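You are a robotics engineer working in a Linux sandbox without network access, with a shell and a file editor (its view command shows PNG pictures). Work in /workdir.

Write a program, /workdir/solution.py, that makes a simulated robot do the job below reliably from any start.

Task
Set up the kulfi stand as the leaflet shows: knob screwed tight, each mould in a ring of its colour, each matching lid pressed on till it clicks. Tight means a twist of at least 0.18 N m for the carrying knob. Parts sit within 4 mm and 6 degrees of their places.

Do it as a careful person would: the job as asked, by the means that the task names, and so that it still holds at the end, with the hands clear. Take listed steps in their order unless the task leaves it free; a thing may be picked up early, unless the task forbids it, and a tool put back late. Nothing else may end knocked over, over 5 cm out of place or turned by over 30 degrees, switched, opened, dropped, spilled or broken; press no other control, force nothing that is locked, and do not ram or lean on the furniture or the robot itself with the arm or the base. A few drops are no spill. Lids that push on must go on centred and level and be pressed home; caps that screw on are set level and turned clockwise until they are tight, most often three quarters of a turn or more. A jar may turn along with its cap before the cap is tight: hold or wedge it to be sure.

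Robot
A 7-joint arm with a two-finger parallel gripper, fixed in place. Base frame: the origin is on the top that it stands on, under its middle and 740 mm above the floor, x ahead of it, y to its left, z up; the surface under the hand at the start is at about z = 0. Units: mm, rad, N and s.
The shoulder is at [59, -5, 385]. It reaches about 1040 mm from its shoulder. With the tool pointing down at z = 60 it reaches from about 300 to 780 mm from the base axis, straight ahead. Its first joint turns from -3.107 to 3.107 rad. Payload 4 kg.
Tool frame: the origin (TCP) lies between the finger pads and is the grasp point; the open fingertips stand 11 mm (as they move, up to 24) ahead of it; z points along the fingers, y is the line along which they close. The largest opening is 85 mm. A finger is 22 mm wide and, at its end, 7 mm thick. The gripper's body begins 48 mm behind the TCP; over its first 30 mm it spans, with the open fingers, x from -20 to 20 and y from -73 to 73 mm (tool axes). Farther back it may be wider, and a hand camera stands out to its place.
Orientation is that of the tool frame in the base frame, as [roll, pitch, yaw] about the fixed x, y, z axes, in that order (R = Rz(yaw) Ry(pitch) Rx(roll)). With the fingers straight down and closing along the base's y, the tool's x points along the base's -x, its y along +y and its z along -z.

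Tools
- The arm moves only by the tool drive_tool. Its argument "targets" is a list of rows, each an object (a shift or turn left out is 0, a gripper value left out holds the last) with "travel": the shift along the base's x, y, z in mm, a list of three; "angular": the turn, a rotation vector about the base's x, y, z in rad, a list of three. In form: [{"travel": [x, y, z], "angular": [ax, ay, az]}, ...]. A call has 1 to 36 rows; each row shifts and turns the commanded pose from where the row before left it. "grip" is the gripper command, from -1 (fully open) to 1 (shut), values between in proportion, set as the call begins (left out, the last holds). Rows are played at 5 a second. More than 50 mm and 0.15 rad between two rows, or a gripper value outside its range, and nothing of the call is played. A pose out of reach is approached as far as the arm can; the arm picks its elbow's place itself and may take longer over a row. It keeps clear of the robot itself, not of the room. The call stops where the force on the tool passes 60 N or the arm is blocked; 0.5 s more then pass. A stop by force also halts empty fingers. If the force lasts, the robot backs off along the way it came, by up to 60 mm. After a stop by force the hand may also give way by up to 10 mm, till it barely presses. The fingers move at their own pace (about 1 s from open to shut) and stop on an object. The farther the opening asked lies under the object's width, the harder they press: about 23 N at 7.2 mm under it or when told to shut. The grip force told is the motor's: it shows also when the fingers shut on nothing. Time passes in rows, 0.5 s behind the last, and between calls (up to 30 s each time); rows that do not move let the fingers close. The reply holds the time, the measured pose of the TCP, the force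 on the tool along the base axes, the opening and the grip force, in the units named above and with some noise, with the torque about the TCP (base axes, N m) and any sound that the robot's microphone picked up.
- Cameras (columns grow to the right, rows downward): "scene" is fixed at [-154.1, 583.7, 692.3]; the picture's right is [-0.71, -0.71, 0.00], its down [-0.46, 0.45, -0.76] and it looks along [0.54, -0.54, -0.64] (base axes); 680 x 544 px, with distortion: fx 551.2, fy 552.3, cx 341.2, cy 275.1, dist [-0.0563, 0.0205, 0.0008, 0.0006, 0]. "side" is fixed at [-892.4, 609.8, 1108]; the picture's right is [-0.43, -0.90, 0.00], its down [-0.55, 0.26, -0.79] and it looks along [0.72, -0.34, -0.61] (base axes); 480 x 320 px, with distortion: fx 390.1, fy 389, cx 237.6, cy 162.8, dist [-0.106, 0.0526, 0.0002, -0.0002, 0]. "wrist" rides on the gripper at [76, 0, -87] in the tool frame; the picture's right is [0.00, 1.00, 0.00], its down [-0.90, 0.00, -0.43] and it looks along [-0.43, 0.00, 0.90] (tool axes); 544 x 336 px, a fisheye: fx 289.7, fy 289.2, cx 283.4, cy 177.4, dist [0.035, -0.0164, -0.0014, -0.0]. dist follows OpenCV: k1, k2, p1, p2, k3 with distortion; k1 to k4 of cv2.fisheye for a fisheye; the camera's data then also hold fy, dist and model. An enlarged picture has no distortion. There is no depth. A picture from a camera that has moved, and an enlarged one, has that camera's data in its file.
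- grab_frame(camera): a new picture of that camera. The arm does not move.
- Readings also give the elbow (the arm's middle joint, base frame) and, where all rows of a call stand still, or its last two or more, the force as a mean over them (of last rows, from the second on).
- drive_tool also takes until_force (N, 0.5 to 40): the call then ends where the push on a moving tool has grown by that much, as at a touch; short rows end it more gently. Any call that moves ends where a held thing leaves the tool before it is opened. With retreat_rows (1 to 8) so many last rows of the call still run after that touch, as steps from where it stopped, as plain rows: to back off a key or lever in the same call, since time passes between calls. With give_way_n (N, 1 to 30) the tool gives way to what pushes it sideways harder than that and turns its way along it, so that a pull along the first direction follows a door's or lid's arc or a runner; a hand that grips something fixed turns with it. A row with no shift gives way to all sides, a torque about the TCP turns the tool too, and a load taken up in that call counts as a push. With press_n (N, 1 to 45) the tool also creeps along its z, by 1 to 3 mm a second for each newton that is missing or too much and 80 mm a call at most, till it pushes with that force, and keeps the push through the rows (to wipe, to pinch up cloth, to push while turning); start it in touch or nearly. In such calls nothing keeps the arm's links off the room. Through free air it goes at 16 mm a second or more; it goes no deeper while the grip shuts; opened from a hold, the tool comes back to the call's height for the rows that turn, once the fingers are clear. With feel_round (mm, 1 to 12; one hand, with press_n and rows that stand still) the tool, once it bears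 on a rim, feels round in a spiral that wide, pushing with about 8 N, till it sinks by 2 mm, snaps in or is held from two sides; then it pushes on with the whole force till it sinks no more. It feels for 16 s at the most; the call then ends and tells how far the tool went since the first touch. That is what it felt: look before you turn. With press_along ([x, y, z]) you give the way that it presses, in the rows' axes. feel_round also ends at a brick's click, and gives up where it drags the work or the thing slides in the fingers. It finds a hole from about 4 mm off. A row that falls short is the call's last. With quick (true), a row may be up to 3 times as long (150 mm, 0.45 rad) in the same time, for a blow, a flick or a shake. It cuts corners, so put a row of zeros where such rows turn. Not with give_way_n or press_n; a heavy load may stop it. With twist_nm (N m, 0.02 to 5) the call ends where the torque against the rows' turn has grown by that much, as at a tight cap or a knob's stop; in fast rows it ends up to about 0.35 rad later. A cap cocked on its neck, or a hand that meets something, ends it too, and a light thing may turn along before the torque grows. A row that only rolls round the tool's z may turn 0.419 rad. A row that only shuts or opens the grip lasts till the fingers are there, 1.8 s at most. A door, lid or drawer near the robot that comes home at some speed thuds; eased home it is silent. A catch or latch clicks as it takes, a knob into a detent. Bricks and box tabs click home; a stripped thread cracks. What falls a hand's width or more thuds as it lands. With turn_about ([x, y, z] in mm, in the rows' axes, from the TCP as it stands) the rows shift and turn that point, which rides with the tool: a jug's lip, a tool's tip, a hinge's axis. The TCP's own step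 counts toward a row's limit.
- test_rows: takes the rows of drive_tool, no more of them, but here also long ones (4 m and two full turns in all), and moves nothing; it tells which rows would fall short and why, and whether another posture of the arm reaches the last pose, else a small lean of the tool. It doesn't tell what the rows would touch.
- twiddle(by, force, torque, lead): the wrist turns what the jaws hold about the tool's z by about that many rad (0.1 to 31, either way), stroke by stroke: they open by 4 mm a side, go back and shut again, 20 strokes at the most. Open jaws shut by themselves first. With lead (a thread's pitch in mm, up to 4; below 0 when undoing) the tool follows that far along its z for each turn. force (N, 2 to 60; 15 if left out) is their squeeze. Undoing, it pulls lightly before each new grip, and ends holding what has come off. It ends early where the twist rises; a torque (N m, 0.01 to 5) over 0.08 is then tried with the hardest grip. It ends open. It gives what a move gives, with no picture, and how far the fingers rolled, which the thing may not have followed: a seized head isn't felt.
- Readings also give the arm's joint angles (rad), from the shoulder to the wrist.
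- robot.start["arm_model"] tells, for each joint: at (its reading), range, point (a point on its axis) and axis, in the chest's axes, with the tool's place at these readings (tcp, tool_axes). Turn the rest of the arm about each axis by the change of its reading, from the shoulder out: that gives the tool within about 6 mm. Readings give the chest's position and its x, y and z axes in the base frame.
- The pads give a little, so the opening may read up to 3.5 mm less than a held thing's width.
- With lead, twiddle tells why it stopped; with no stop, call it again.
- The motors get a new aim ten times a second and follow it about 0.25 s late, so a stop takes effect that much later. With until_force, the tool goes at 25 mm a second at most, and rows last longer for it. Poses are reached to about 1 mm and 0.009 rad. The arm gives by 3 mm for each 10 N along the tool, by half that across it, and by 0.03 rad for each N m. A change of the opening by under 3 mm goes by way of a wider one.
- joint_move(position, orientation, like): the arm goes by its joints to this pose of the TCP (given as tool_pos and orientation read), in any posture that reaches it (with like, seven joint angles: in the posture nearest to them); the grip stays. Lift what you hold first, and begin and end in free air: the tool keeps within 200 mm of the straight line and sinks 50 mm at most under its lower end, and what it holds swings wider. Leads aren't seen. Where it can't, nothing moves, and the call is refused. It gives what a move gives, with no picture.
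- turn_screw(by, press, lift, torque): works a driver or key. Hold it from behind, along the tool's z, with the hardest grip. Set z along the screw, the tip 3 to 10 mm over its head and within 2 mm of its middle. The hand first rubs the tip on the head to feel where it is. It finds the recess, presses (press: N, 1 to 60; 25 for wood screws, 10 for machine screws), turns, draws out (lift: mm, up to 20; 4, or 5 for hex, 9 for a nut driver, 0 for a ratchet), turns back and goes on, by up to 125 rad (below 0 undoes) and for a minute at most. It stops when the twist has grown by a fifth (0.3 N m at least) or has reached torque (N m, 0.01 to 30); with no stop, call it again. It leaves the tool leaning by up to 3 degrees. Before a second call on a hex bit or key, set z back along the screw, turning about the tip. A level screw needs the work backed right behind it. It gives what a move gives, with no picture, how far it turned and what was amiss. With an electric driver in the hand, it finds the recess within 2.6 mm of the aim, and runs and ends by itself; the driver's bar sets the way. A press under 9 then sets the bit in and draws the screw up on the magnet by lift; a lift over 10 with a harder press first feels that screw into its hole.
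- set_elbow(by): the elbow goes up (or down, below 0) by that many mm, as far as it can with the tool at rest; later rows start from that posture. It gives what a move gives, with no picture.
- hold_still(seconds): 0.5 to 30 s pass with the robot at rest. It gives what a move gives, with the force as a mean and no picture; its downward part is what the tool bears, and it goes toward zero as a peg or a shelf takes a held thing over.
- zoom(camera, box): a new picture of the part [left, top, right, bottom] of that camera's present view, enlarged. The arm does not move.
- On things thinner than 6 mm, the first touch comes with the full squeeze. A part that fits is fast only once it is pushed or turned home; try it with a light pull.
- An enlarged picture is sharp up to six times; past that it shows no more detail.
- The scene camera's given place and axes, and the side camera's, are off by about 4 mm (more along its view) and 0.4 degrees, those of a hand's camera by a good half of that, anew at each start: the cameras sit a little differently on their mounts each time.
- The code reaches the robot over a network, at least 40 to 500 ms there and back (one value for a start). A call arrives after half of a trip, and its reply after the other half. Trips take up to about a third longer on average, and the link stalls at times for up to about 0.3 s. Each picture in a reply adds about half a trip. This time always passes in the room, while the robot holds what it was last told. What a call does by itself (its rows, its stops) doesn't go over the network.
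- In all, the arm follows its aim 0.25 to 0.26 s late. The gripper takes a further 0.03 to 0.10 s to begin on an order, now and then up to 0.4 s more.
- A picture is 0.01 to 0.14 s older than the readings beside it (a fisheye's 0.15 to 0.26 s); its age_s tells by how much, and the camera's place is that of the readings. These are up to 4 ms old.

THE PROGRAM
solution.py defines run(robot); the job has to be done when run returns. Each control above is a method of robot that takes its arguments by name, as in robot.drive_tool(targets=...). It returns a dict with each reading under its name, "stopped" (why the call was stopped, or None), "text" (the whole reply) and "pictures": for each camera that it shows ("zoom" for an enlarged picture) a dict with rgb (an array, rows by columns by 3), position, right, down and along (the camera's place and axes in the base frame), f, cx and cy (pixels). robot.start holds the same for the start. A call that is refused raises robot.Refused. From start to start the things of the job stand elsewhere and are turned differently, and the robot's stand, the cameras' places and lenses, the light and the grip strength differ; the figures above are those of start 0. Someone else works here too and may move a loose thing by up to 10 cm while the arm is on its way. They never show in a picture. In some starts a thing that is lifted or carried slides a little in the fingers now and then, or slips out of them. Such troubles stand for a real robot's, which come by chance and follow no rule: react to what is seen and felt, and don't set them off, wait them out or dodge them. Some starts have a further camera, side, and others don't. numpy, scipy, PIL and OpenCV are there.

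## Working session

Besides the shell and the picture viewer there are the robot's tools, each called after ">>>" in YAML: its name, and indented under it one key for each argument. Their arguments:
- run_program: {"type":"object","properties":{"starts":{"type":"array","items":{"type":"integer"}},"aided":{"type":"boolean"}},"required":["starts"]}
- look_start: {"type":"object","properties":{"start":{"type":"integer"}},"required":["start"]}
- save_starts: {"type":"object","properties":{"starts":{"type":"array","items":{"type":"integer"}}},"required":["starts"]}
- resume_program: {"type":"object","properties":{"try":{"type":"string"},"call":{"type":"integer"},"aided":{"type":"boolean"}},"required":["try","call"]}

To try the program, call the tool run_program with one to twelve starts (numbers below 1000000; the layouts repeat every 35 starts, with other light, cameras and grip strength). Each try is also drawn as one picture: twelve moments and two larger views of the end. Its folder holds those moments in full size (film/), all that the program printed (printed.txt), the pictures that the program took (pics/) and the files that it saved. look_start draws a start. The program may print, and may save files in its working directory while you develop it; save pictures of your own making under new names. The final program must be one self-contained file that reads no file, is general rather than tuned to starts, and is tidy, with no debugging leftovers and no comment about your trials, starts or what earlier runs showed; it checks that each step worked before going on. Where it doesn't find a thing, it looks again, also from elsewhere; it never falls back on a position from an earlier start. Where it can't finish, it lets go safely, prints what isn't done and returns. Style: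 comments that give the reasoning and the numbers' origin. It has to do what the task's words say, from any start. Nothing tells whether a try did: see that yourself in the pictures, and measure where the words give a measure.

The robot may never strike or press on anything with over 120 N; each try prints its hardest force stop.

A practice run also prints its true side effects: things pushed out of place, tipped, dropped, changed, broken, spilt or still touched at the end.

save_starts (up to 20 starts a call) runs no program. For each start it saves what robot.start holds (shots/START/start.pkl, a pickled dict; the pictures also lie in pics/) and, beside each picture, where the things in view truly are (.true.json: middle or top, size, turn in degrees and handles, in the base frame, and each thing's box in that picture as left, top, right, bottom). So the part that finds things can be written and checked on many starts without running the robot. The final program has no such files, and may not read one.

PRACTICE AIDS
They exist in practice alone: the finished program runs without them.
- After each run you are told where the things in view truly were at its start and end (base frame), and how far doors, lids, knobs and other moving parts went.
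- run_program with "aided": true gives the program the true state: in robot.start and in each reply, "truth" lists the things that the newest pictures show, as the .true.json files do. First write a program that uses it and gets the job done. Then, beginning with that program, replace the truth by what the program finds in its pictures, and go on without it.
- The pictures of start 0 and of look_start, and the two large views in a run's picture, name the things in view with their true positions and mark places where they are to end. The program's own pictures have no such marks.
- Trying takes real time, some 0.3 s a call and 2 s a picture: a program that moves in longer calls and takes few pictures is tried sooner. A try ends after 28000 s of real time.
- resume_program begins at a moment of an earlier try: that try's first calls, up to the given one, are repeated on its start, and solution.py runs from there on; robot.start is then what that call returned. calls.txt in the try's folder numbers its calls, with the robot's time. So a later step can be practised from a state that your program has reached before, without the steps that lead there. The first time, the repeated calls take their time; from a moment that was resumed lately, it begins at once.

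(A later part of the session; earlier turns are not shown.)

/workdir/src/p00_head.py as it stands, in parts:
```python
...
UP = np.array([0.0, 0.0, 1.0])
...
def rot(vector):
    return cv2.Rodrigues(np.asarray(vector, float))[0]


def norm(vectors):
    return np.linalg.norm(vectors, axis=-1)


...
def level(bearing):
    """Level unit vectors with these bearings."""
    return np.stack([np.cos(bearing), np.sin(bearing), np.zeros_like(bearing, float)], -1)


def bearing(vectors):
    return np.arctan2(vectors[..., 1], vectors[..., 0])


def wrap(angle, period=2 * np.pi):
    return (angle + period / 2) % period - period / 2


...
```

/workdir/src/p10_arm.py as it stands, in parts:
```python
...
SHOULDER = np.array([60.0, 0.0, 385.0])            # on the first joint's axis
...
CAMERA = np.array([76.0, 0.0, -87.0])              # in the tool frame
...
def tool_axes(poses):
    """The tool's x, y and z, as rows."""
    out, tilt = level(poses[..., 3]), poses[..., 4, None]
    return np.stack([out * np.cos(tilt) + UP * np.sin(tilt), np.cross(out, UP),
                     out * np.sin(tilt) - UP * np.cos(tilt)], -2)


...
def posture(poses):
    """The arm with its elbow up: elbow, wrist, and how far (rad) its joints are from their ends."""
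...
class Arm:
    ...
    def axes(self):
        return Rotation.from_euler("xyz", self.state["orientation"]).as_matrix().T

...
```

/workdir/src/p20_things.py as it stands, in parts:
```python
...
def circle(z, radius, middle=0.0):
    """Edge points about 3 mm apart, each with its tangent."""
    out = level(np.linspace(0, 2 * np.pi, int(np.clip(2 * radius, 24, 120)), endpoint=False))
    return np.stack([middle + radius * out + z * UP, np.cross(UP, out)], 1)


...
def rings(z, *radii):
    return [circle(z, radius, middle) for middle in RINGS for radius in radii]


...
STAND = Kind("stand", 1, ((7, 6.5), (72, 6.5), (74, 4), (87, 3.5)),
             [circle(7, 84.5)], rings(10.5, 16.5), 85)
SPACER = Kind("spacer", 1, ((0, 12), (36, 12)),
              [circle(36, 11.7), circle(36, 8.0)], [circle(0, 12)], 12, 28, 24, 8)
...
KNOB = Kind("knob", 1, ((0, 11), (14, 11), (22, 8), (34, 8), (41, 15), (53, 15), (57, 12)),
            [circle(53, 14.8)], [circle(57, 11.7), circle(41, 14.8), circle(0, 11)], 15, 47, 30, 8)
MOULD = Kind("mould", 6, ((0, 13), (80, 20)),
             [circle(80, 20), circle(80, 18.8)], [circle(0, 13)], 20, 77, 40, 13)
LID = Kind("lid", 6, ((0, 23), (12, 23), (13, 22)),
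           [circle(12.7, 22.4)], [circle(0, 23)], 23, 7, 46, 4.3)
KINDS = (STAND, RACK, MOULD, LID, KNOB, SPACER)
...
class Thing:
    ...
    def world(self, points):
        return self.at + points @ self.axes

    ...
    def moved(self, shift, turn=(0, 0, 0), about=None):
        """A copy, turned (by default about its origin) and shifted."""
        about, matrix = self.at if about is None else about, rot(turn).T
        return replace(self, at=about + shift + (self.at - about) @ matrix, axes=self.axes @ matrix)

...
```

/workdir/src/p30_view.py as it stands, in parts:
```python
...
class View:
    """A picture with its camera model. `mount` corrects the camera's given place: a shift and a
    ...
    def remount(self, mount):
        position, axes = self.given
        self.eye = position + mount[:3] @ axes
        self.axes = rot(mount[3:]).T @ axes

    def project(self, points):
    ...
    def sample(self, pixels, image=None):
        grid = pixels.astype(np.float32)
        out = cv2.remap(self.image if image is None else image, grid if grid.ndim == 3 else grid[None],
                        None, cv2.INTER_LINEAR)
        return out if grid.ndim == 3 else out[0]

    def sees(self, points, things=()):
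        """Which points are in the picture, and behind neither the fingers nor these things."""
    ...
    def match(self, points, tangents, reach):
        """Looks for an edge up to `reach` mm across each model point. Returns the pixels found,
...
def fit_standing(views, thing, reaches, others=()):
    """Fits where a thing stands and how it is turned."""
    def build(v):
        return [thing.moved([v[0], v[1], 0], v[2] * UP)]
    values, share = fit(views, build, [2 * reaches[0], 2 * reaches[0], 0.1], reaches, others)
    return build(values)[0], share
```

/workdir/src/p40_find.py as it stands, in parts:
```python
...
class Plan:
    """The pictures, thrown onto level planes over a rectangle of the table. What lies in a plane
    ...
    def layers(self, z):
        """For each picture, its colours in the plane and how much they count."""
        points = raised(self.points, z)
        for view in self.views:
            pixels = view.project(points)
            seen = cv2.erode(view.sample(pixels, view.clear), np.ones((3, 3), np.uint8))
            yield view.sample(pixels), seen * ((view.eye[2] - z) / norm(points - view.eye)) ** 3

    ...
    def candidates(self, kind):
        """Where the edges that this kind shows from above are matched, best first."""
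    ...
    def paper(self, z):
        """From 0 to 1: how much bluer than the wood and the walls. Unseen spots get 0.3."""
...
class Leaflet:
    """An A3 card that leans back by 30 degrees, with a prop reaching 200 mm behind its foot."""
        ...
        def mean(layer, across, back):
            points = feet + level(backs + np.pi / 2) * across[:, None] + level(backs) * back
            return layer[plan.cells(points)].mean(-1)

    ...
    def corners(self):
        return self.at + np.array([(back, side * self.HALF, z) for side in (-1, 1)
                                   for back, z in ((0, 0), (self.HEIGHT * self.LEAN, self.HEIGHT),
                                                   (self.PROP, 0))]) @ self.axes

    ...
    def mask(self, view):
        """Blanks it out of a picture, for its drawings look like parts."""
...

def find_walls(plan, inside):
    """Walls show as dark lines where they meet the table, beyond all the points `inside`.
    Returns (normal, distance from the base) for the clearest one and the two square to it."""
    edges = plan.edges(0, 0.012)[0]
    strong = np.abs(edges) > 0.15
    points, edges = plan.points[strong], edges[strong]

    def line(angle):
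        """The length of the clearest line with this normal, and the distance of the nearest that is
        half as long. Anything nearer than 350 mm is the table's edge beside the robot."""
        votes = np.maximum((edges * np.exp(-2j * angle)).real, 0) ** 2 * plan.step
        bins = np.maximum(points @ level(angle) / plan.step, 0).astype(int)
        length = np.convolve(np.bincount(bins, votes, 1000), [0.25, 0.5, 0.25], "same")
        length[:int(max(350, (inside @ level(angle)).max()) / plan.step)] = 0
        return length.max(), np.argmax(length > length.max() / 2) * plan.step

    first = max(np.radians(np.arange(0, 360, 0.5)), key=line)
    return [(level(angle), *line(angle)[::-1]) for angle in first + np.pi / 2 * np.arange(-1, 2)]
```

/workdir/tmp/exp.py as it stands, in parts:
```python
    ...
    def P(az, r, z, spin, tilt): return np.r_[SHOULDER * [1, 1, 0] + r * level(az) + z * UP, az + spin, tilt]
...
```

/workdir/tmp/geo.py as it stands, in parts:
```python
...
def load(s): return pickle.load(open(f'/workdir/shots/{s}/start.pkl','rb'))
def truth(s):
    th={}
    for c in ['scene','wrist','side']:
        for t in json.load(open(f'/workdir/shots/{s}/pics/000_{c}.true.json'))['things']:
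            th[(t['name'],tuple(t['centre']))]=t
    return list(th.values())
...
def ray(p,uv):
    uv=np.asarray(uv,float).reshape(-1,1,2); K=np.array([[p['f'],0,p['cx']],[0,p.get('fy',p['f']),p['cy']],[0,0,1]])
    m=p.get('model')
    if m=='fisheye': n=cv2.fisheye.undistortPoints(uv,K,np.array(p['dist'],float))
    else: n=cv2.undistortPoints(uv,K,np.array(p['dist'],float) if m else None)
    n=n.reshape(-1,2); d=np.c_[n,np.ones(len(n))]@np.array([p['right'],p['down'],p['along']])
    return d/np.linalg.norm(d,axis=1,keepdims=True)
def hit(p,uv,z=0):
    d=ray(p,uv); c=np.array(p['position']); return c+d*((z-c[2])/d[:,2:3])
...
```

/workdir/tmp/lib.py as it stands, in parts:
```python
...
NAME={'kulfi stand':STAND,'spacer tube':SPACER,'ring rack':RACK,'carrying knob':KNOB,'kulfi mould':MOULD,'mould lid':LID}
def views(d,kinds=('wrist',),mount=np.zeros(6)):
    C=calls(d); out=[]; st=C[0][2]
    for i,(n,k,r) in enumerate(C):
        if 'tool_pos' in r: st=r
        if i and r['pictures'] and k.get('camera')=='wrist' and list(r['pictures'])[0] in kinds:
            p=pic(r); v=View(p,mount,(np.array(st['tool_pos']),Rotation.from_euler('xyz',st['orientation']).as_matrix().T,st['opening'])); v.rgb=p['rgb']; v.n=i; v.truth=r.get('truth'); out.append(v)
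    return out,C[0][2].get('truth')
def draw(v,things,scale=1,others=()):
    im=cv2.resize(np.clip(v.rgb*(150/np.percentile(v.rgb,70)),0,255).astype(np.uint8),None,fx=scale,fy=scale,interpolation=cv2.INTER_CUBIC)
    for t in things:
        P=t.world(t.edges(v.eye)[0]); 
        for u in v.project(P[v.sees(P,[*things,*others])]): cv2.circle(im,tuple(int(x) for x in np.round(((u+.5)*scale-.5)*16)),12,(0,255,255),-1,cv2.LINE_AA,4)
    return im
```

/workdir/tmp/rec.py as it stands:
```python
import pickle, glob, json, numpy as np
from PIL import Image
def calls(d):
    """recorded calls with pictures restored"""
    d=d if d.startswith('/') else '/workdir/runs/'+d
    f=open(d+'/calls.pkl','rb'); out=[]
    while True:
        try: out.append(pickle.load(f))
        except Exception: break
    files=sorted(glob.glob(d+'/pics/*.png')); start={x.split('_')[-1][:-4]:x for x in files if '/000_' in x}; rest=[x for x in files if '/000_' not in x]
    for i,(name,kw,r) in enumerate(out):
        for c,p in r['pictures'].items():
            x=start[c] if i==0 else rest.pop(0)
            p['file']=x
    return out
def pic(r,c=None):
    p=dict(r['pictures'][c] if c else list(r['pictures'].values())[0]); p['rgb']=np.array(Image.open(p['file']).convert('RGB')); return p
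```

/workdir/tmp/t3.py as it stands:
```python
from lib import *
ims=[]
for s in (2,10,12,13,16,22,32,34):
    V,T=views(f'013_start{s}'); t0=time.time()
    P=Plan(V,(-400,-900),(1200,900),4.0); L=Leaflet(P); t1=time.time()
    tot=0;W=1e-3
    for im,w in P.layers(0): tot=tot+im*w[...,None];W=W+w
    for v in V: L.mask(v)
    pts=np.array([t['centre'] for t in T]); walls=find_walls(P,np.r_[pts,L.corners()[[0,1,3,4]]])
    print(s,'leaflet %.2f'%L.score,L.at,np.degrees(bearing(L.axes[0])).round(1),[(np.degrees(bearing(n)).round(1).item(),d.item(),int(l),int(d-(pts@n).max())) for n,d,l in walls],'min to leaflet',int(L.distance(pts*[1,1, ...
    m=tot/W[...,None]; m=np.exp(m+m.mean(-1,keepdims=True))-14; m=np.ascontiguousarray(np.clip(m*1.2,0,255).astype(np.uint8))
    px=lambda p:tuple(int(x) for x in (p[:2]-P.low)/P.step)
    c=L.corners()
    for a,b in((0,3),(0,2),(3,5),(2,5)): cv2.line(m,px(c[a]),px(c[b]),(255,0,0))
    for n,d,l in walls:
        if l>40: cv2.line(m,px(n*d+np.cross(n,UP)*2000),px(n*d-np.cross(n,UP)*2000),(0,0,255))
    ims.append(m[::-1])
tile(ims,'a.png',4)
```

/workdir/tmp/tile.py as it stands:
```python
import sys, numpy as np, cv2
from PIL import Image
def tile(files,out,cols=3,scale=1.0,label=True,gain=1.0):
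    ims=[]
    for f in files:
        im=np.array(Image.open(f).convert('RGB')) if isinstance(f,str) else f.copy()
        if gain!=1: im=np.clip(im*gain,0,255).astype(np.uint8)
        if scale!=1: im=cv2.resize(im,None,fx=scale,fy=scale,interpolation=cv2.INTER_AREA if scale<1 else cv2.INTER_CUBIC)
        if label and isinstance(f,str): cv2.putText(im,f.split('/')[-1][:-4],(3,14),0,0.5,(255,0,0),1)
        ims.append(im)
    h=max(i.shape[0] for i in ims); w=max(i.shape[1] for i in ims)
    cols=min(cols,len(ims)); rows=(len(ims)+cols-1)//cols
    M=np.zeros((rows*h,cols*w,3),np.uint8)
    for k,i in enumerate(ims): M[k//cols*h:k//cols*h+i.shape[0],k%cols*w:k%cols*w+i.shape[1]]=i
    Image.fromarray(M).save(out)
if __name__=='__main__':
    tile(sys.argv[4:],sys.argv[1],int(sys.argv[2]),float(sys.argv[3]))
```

View /workdir/tmp/a.png

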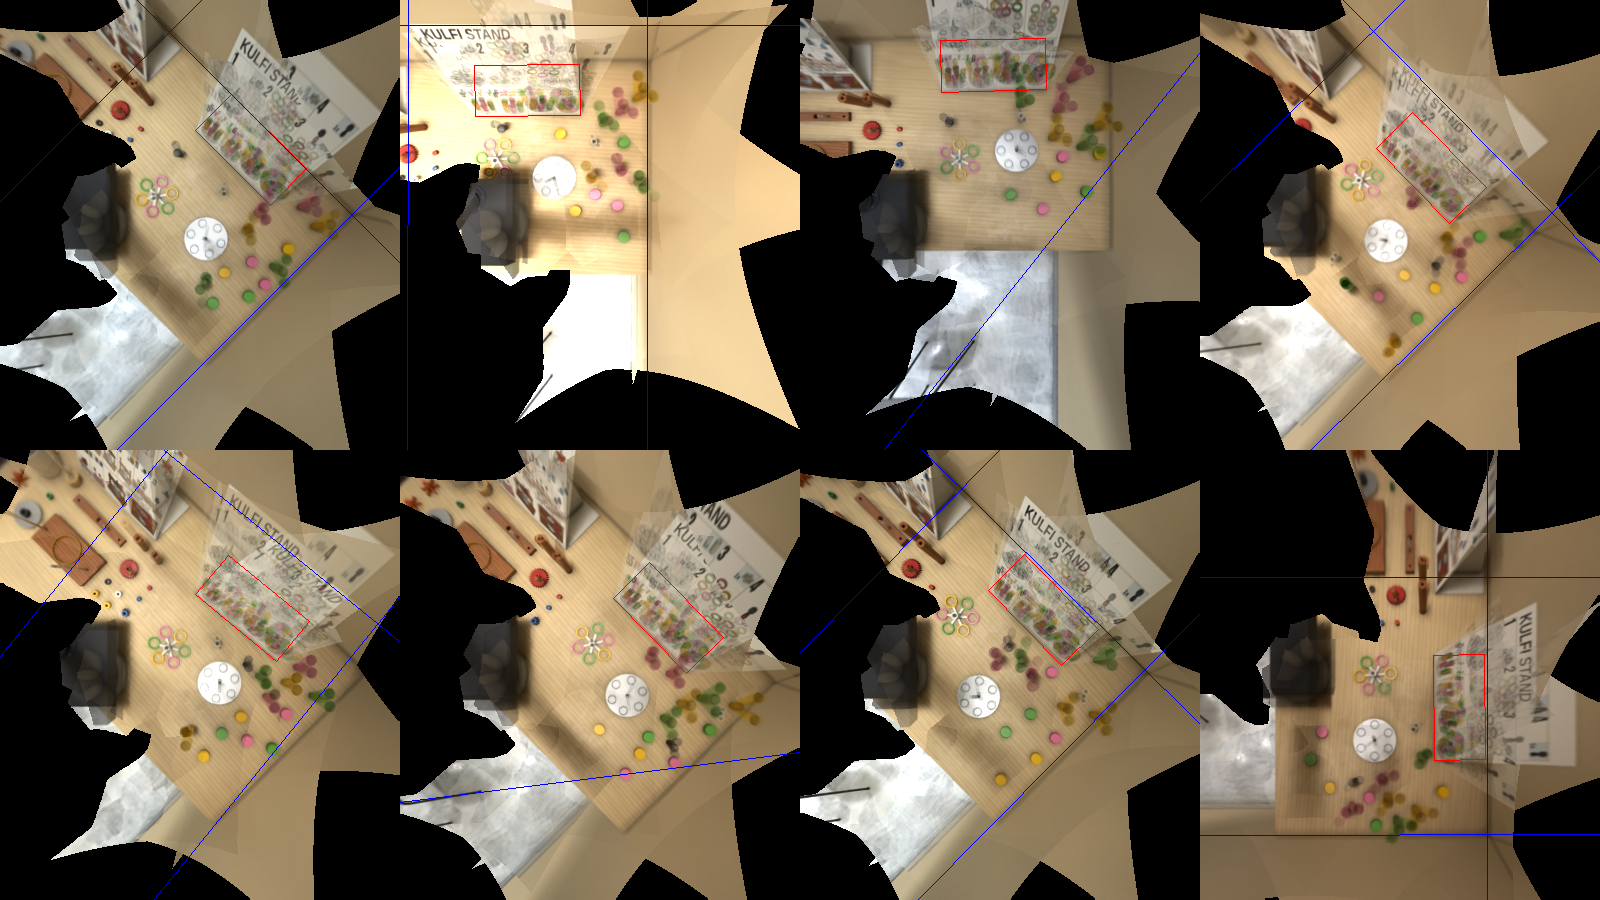

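```bash
cd /workdir && python3 - <<'E'
s=open('/workdir/src/p40_find.py').read()
a=s.index('def find_walls')
s=s[:a]+'''def find_walls(plan, leaflet, things):
    """Walls have the table's colour, but a dark band shows where they meet it. They run about
    square to the leaflet, beyond it and all the things. Returns rows of (normal, distance)."""
    total, weights, disc = 0, 1e-3, np.ones((int(40 / plan.step) | 1,) * 2, np.uint8)
    wooden = cv2.dilate(plan.paper(0), disc) < 0.5
    for image, weight in plan.layers(0):
        weight = weight * cv2.erode((weight > 0).astype(np.uint8), disc) * wooden
        # The band is a fifth darker than what is beside it; the grain is much fainter.
        total += weight * np.clip(cv2.morphologyEx(image.mean(-1), cv2.MORPH_BLACKHAT, disc) / 0.08, 0, 1)
        weights += weight
    points, dark = plan.points[weights > 0.02], (total / weights)[weights > 0.02]
    inside = np.array([*leaflet.corners()[[0, 1, 3, 4]], *(thing.at for thing in things)])

    def band(angle):
        """How dark the darkest line with this normal is, and where it begins."""
        normal, along = level(angle), level(angle + np.pi / 2)
        beside = np.abs(points @ along - inside.mean(0) @ along) < 550
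        bins = np.maximum(points[beside] @ normal / plan.step, 0).astype(int)
        share = np.bincount(bins, dark[beside], 999) / (np.bincount(bins, None, 999) + 60 / plan.step)
        share[:int(((inside @ normal).max() + 25) / plan.step)] = 0
        return share.max(), np.argmax(share > 0.75 * share.max()) * plan.step

    sides = bearing(leaflet.axes[0]) + np.pi / 2 * np.arange(-1, 2)
    askew = max(np.radians(np.arange(-12, 12.1, 0.5)), key=lambda a: sum(band(side + a)[0] ** 4 for side in sides))
    bands = [(level(side + askew), *band(side + askew)) for side in sides]
    return [(normal, distance, share) for normal, share, distance in bands]

'''
open('/workdir/src/p40_find.py','w').write(s)
s=open('/workdir/tmp/t3.py').read()
s=s.replace("find_walls(P,np.r_[pts,L.corners()[[0,1,3,4]]])","find_walls(P,L,[Thing(LID,p) for p in pts])").replace('int(l),','round(float(l),2),').replace('l>40','l>.4')
open('/workdir/tmp/t3.py','w').write(s)
E
cd tmp; python3 t3.py
```

```text
2 leaflet 2.19 [532. 228.   0.] 45.1 [(-44.9, 688.0, 0.84, 56), (45.1, 748.0, 0.58, 138), (135.1, 344.0, 0.45, 376)] min to leaflet 56 1.3 0.4
10 leaflet 1.47 [112. 436.   0.] 90.8 [(0.3, 592.0, 0.67, 50), (90.3, 648.0, 0.47, 154), (-179.7, 344.0, 0.3, 336)] min to leaflet 44 1.1 0.4
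12 leaflet 2.06 [376. 536.   0.] 91.1 [(0.1, 836.0, 0.83, 43), (90.1, 740.0, 0.71, 165), (-179.9, 0.0, 0.0, 202)] min to leaflet 53 1.1 0.4
13 leaflet 1.96 [452. 156.   0.] 44.4 [(-45.6, 680.0, 0.72, 77), (44.4, 644.0, 0.46, 95), (134.4, 368.0, 0.43, 416)] min to leaflet 38 1.1 0.4
16 leaflet 1.73 [544. 188.   0.] 50.5 [(-45.0, 740.0, 0.9, 49), (45.0, 744.0, 0.84, 175), (135.0, 296.0, 0.53, 416)] min to leaflet 73 1.2 0.4
22 leaflet 1.98 [600. 156.   0.] 44.4 [(-45.1, 792.0, 0.8, 52), (44.9, 748.0, 0.66, 187), (134.9, 0.0, 0.0, 174)] min to leaflet 51 1.2 0.4
32 leaflet 2.06 [500. 188.   0.] 44.8 [(-45.2, 688.0, 0.78, 36), (44.8, 700.0, 0.62, 109), (134.8, 516.0, 0.46, 514)] min to leaflet 50 1.1 0.4
34 leaflet 1.84 [ 536. -132.    0.] 0.6 [(-89.4, 644.0, 0.67, 42), (0.6, 744.0, 0.51, 191), (90.6, 304.0, 0.38, 310)] min to leaflet 58 1.2 0.5
```

```bash
cd /workdir && python3 - <<'E'
s=open('/workdir/src/p40_find.py').read()
s=s.replace("    inside = np.array([*leaflet.corners()[[0, 1, 3, 4]], *(thing.at for thing in things)])\n","    inside = np.array([*leaflet.corners()[[0, 1, 3, 4]], *(thing.at for thing in things)])\n    sizes = np.array([0] * 4 + [thing.kind.radius for thing in things])\n")
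a=s.index('        share[:int(((inside'); b=s.index('    sides = bearing')
s=s[:a]+'''        least = (inside @ normal + sizes).max() + 5
        share[:int(least / plan.step)] = 0
        # Where no band shows, the hand still stays near the things.
        return share.max(), np.argmax(share > 0.75 * share.max()) * plan.step if share.max() > 0.35 else least + 120

'''+s[b:]
a=s.index('    bands = [')
s=s[:a]+"    return [(level(side + askew), band(side + askew)[1]) for side in sides]\n\n"
open('/workdir/src/p40_find.py','w').write(s)
E
cd tmp; cat > t4.py <<'E'
from lib import *
import lib
ims=[]
def calib(Z,st):
    def build(v): return [st.moved([v[0],v[1],0],v[2]*UP)]
    v,sh=fit(Z,build,[8,8,.1,3,3,3,.005,.005,.005],[6,4,3,2,1.5,1,1,.7,.7],remount=True)
    return build(v)[0],v[3:],sh
if __name__=='__main__':
  for s in (2,10,12,13,16,22,32):
    Z,T=views(f'013_start{s}',('zoom',)); Z=Z[-3:]
    t=[t for t in T if t['name']=='kulfi stand'][0]; st=Thing(STAND,np.array(t['centre'])*[1,1,0],rot(np.radians(t['yaw'])*UP).T)
    f,m,sh=calib(Z,st.moved([2,-2,0],[0,0,.03]))
    # free sizes
    res=[]
    for name,pts in (('plate',STAND.face),('seat',STAND.edges)):
        e=np.concatenate(pts); out=[]
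        for z in Z:
            z.remount(m); P=f.world(e[:,0]); k=z.sees(P); fo,n,sl,sc=z.match(P[k],(e[:,1]@f.axes)[k],1.5); d=((fo-z.project(P[k]))*n).sum(1)/sc
            out+=list(d[sl>EDGE])
        res.append(np.histogram(out,np.arange(-1.5,1.6,.3))[0])
    print(s,f.at-st.at,round(np.degrees(wrap(f.turn-st.turn)),1),m[:3],m[3:]*1000,round(sh,2),*res)
    if s in(10,22): ims+=[draw(z,[f]) for z in Z]
  tile(ims,'a.png',3)
E
python3 t4.py
```

```text
2 [0.66 0.21 0.  ] 0.4 [-0.32  2.71  2.06] [6.23 1.23 5.76] 0.81 [  0   0   0  27 168 129  36   0   0   0] [ 23  66 112 121 125  57  35  42  13   0]
10 [-0.97  0.41  0.  ] 0.6 [ 0.43 -0.72  5.01] [-5.11  0.42 -1.16] 0.9 [  0   0   0   0 165 195   0   0   0   0] [ 21  34  51  94 187 124  51  25   5   0]
12 [0.05 0.77 0.  ] 0.8 [-1.24 -1.19  0.08] [ 2.53  2.55 -5.79] 0.8 [  0  19  17  11 115 105  50  15  24   4] [  8  41  71 104 169 115  65  18   3   0]
13 [-0.01  0.84  0.  ] 0.9 [-2.07  0.11 -0.39] [ 5.65  4.53 -0.09] 0.7 [  0  17  46  22 121  84  62   8   0   0] [ 19  60  49  74 113  99  74  62  27   2]
16 [-0.3   0.77  0.  ] 0.8 [2.37 2.16 4.94] [ 8.19  0.72 -2.06] 0.82 [  0   0   0  14 139 205   2   0   0   0] [ 13  51 119 113 116  81  38  52  11   0]
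22 [ 0.89 -0.2   0.  ] 0.1 [0.69 3.46 2.57] [ 6.78 -0.58  0.63] 0.81 [  0   0   0   6  89 105  83  76   1   0] [  8  34  73 100 171 120  62  24   2   0]
32 [-0.19  0.86  0.  ] 0.5 [2.09 2.56 1.59] [7.63 1.23 1.62] 0.86 [  0   0   0  28 137 109  86   0   0   0] [  1  22  84 127 131 109  60  56   4   0]
```

View /workdir/tmp/a.png

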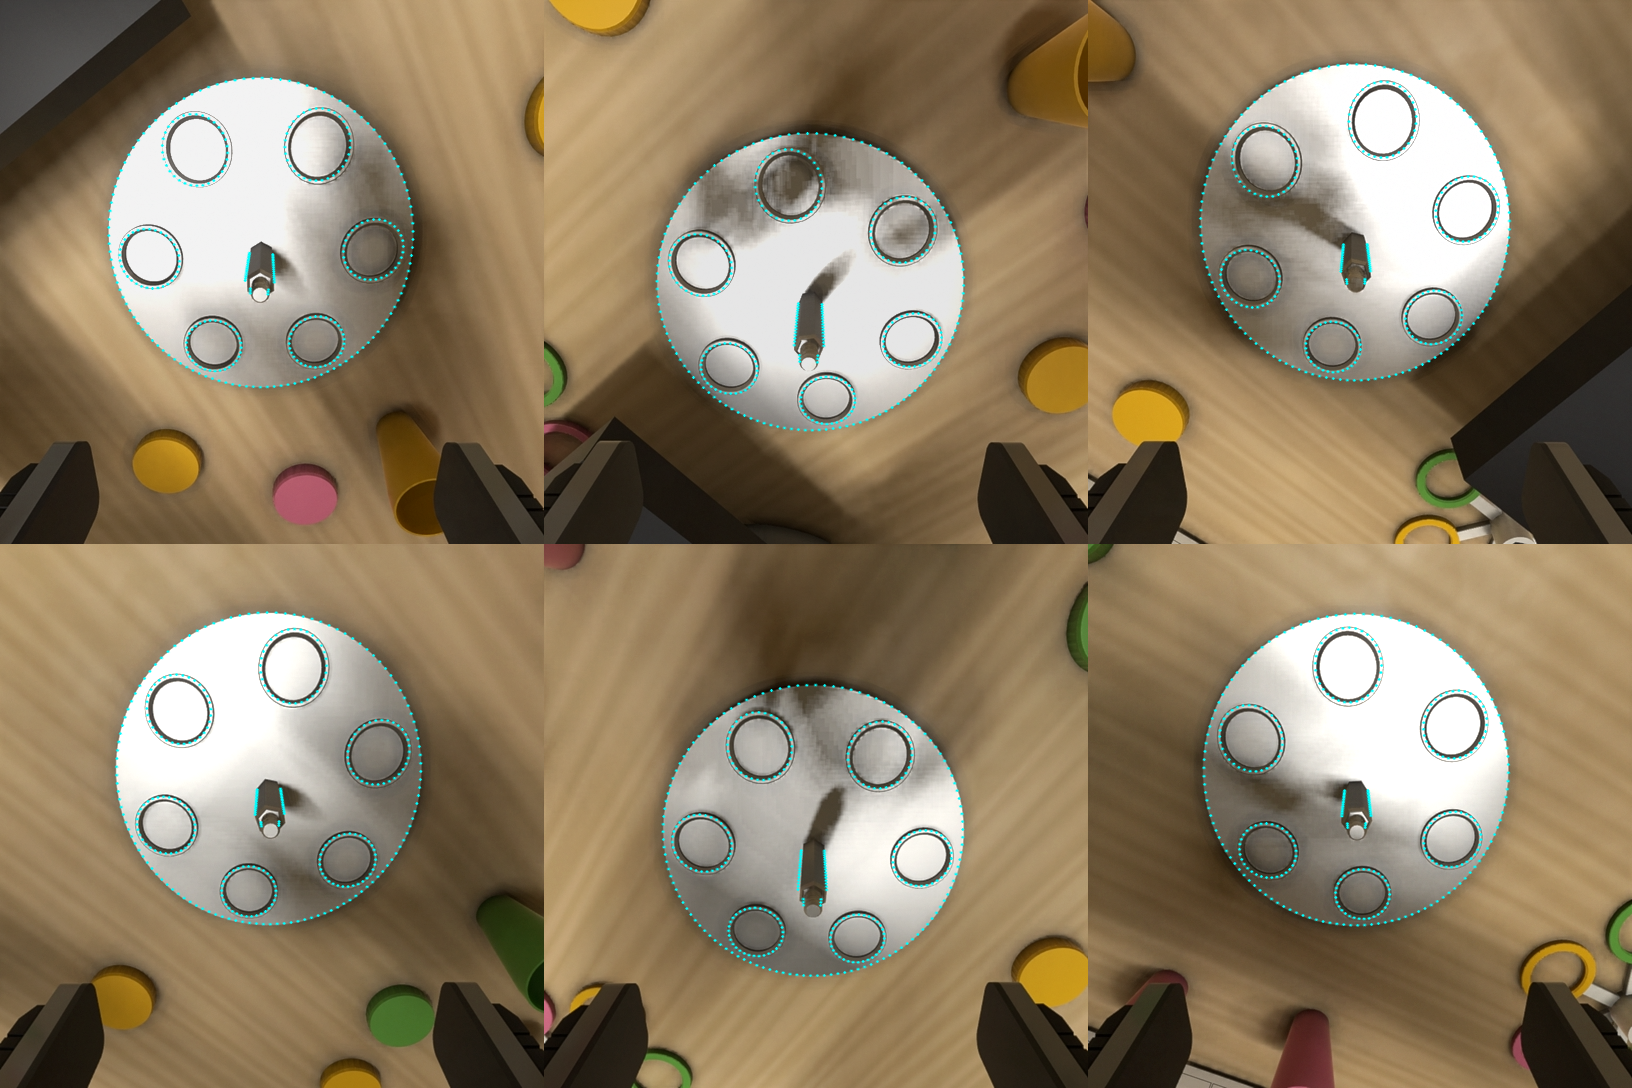

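```bash
cd /workdir && python3 - <<'E'
s=open('/workdir/src/p20_things.py').read()
s=s.replace("[circle(7, 84.5)], rings(10.5, 16.5), 85)","[circle(7, 84.5)], rings(11, 15.9) + [circle(87, 3.1)], 85)")
open('/workdir/src/p20_things.py','w').write(s)
E
cd tmp; cat > t5.py <<'E'
from lib import *
from t4 import calib
def tint(V,th,pts,others=()):
    out=[]
    ring=th.at*[1,1,0]+np.concatenate([circle(0,th.kind.radius+d)[:,0] for d in(20,35)])
    for v in V:
        a=v.sees(pts,others); b=v.sees(ring,[th,*others])
        if a.mean()>.5 and b.sum()>10: out.append(np.median(v.sample(v.project(pts[a])),0)-np.median(v.sample(v.project(ring[b])),0))
    if not out: return np.zeros(3)*np.nan
    d=np.median(out,0); return np.array([2*d.mean(),d[0]-d[1],d[2]-d[1]])
R={MOULD:12,LID:14,KNOB:7,SPACER:10}
rows=[]
for s in (2,10,12,13,16,22,32):
    Z,T=views(f'013_start{s}',('zoom',)); Z=Z[-3:]
    t=[t for t in T if t['name']=='kulfi stand'][0]; st=Thing(STAND,np.array(t['centre'])*[1,1,0],rot(np.radians(t['yaw'])*UP).T)
    f,m,sh=calib(Z,st)
    V,T=views(f'013_start{s}',mount=m); L=Leaflet(Plan(V,(-400,-900),(1200,900),4.0))
    for v in V: L.mask(v)
    P=Plan(V,(-200,-800),(1000,800),2.0); t0=time.time()
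    for kind in KINDS[2:]:
        c=P.candidates(kind); tr=[np.array(t['centre'][:2]) for t in T if NAME[t['name']] is kind]; n=0
        for sc,th in c[:kind.count+8]:
            top=th.world(UP*kind.height)[None]
            W=sorted([v for v in V if v.sees(top)[0]],key=lambda v:norm(v.eye-top[0]))[:3]
            g,sh=fit_standing(W,th,[3,2,2])
            d=min(norm(g.at[:2]-x) for x in tr); n+=d<6
            rows.append((s,kind.name,d<6,sc,sh,d,len(W),tint(W,g,g.world(circle(kind.height,R[kind])[:,0])),g.at[:2]))
        if n!=kind.count: print('missing',s,kind.name,n)
pickle.dump(rows,open('rows.pkl','wb'))
for k in KINDS[2:]:
    t=[r for r in rows if r[1]==k.name and r[2]]; f=[r for r in rows if r[1]==k.name and not r[2]]
    print(k.name,'true: score',np.percentile([r[3] for r in t],[0,10,50]),'share',np.percentile([r[4] for r in t],[0,10,50]),'err',np.percentile([r[5] for r in t],[50,100]))
    X=np.array([r[7] for r in t])
    if k.count==6:
        for sel in (X[:,1]<-.25,(X[:,1]>=-.25)&(X[:,2]>.1),(X[:,1]>=-.25)&(X[:,2]<=.1)): print('    ',sel.sum(),X[sel].min(0),X[sel].max(0))
    else: print('    ',X.min(0),X.max(0))
    for r in sorted(f,key=lambda r:-r[3]-r[4])[:6]: print('   false',r[0],'%.2f %.2f %d'%r[3:6],r[6],r[7],r[8].round())
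E
python3 t5.py
```

```text
missing 12 mould 0
missing 12 lid 4
mould true: score [0.71 0.78 0.84] share [0.32 0.37 0.52] err [2.17 4.48]
     12 [-1.39 -0.62 -0.7 ] [-1.1  -0.52 -0.52]
     12 [-1.19  0.5   0.38] [-0.72  0.67  0.5 ]
     12 [-1.27  0.14 -1.42] [-0.96  0.26 -1.02]
   false 12 0.89 0.66 7 1 [-1.23 -0.61 -0.62] [477. 484.]
   false 32 0.80 0.58 264 1 [-0.08  0.04 -0.05] [245. 277.]
   false 2 0.76 0.60 398 1 [-0.07 -0.03 -0.04] [225. 167.]
   false 12 0.76 0.59 9 2 [-0.77  0.51  0.48] [675. 585.]
   false 32 0.78 0.53 161 2 [-0.1   0.   -0.08] [282. 176.]
   false 32 0.69 0.56 179 2 [-0.09  0.02  0.03] [314. 219.]
lid true: score [0.59 0.74 0.81] share [0.42 0.61 0.74] err [1.98 5.99]
     13 [-0.36 -0.54 -0.47] [-0.14 -0.39 -0.2 ]
     14 [-0.03  0.15  0.33] [0.1  0.42 0.46]
     13 [-0.29  0.03 -1.14] [ 0.09  0.11 -0.23]
   false 32 0.78 0.67 376 2 [-0.1   0.03  0.04] [293. 221.]
   false 22 0.72 0.67 300 3 [-0.11  0.02 -0.05] [415.  79.]
   false 32 0.80 0.59 382 2 [-0.1   0.01 -0.04] [258. 174.]
   false 22 0.71 0.66 402 3 [-0.09 -0.04 -0.01] [389. 182.]
   false 32 0.81 0.54 483 2 [-0.07  0.04 -0.12] [208. 286.]
   false 10 0.67 0.67 220 2 [-0.08  0.01 -0.04] [ 24. 320.]
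knob true: score [0.76 0.79 0.84] share [0.53 0.56 0.62] err [1.82 2.46]
     [-0.85 -0.13  0.22] [-0.41 -0.09  0.25]
   false 32 0.77 0.72 265 1 [ 0.05 -0.    0.  ] [198. 235.]
   false 13 0.83 0.61 455 1 [0.02 0.01 0.01] [218. 162.]
   false 32 0.83 0.59 225 2 [0.02 0.02 0.04] [219. 184.]
   false 2 0.76 0.65 157 1 [-0.    0.02 -0.01] [211. 164.]
   false 10 0.80 0.58 160 1 [-0.79  0.09 -0.22] [-22. 229.]
   false 32 0.75 0.63 573 1 [-0.42  0.24 -0.13] [ 62. 550.]
spacer true: score [0.62 0.64 0.73] share [0.48 0.52 0.58] err [2.07 4.39]
     [ 0.09 -0.1   0.14] [ 0.19 -0.07  0.18]
   false 32 0.72 0.56 576 2 [ 0.39 -0.09  0.2 ] [231. 232.]
   false 10 0.74 0.47 384 2 [ 0.27 -0.1   0.24] [ -7. 267.]
   false 32 0.62 0.57 1010 1 [-0.55  0.19 -0.02] [-38. 591.]
   false 2 0.83 0.35 530 1 [-0.86 -0.04  0.08] [ 31. 393.]
   false 16 0.83 0.35 481 1 [-0.71 -0.05  0.11] [ 52. 368.]
   false 12 0.78 0.40 476 1 [-0.15 -0.07  0.17] [ 15. 325.]
```

```bash
cd /workdir/tmp
cat > t6.py <<'E'
from lib import *
import geo
for s,uv in((10,(503,405)),(2,(462,433))): print(geo.hit(geo.load(s)['pictures']['scene'],uv,80))
p=geo.load(2)['pictures']['scene']
for uv in((520,165),(535,55),(480,65)):
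    d=geo.ray(p,uv)[0]; e=np.array(p['position']); t=((np.array([-50,170])-e[:2])@d[:2])/(d[:2]@d[:2]); print(e+t*d)
w=geo.load(0)['pictures']['wrist']
CA=np.array([[0,1,0],[-.903,0,-.43],[-.43,0,.903]])
def cam(q,op):
    A=tool_axes(q); a=CA@A
    return View(dict(w,position=q[:3]+CAMERA@A,right=a[0],down=a[1],along=a[2]),hand=(q[:3],A,op))
L=[]
for s in range(35):
    p=geo.load(s)['pictures']['scene']; az0=bearing(p['position']-p['along']*p['position'][2]/p['along'][2]-SHOULDER)
    L.append((az0,[Thing(NAME[t['name']],np.array(t['centre'])*[1,1,0]) for t in geo.truth(s)]))
for rho,z,spin,tilt,op,ds in [(400,330,1.57,0,85,(-.8,-.4,0,.4,.8)),(410,330,.9,.45,85,(-.8,-.4,0,.4,.8)),(410,330,.9,.45,0,(-.8,-.4,0,.4,.8)),(410,350,1.1,.45,85,(-.8,-.4,0,.4,.8)),(410,350,1.1,.45,0,(-.8,-.4,0,.4,.8)),(410,350,1.1,.3,0,(-.8,-.4,0,.4,.8)),(410,350,2.2,0,0,(-.8,-.4,0,.4,.8)),(410,350,1.1,.45,0,(-.9,-.54,-.18,.18,.54,.9))]:
  for sg in(1,-1):
    V=[cam(np.r_[SHOULDER*[1,1,0]+rho*level(d)+z*UP,d+sg*spin,tilt],op) for d in ds]; N=[]
    for az0,T in L:
        R=rot(-az0*UP)
        for t in T:
            P=(t.world(np.concatenate(t.kind.face)[:,0])-SHOULDER)@R.T+SHOULDER; N.append(sum(v.sees(P).mean()>.8 for v in V))
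    q=np.r_[60+rho,0,z,sg*spin,tilt]; e=posture(q)[0]
    print(rho,z,sg*spin,tilt,op,len(ds),np.bincount(N),'J2 %.2f'%np.arcsin(norm((e-SHOULDER)[:2])/421))
E
python3 t6.py
```

```text
[[-34.09 161.7   80.  ]]
[[-36.72 150.13  80.  ]]
[-55.   167.67 725.17]
[-48.35 170.78 882.33]
[  8.06 203.33 862.83]
400 330 1.57 0 85 5 [  8 132 191 199  25   5] J2 0.30
400 330 -1.57 0 85 5 [  0 127 216 186  25   6] J2 0.30
410 330 0.9 0.45 85 5 [ 11 100 205 144  74  26] J2 0.22
410 330 -0.9 0.45 85 5 [ 23  92 197 135  82  31] J2 0.22
410 330 0.9 0.45 0 5 [ 10  73 278 123  74   2] J2 0.22
410 330 -0.9 0.45 0 5 [ 44  49 258 138  71] J2 0.22
410 350 1.1 0.45 85 5 [  2 136 199 106  71  46] J2 0.24
410 350 -1.1 0.45 85 5 [ 20 121 216  79  71  53] J2 0.24
410 350 1.1 0.45 0 5 [  5 110 306  72  62   5] J2 0.24
410 350 -1.1 0.45 0 5 [ 38  84 288 102  46   2] J2 0.24
410 350 1.1 0.3 0 5 [  5 110 343  36  48  18] J2 0.24
410 350 -1.1 0.3 0 5 [ 21 141 295  59  44] J2 0.24
410 350 2.2 0 0 5 [ 14 163 207  91  59  26] J2 0.30
410 350 -2.2 0 0 5 [  0 151 238  98  59  14] J2 0.30
410 350 1.1 0.45 0 6 [  1  33 327  98  65  35   1] J2 0.24
410 350 -1.1 0.45 0 6 [ 29  34 292  89 100  16] J2 0.24
```

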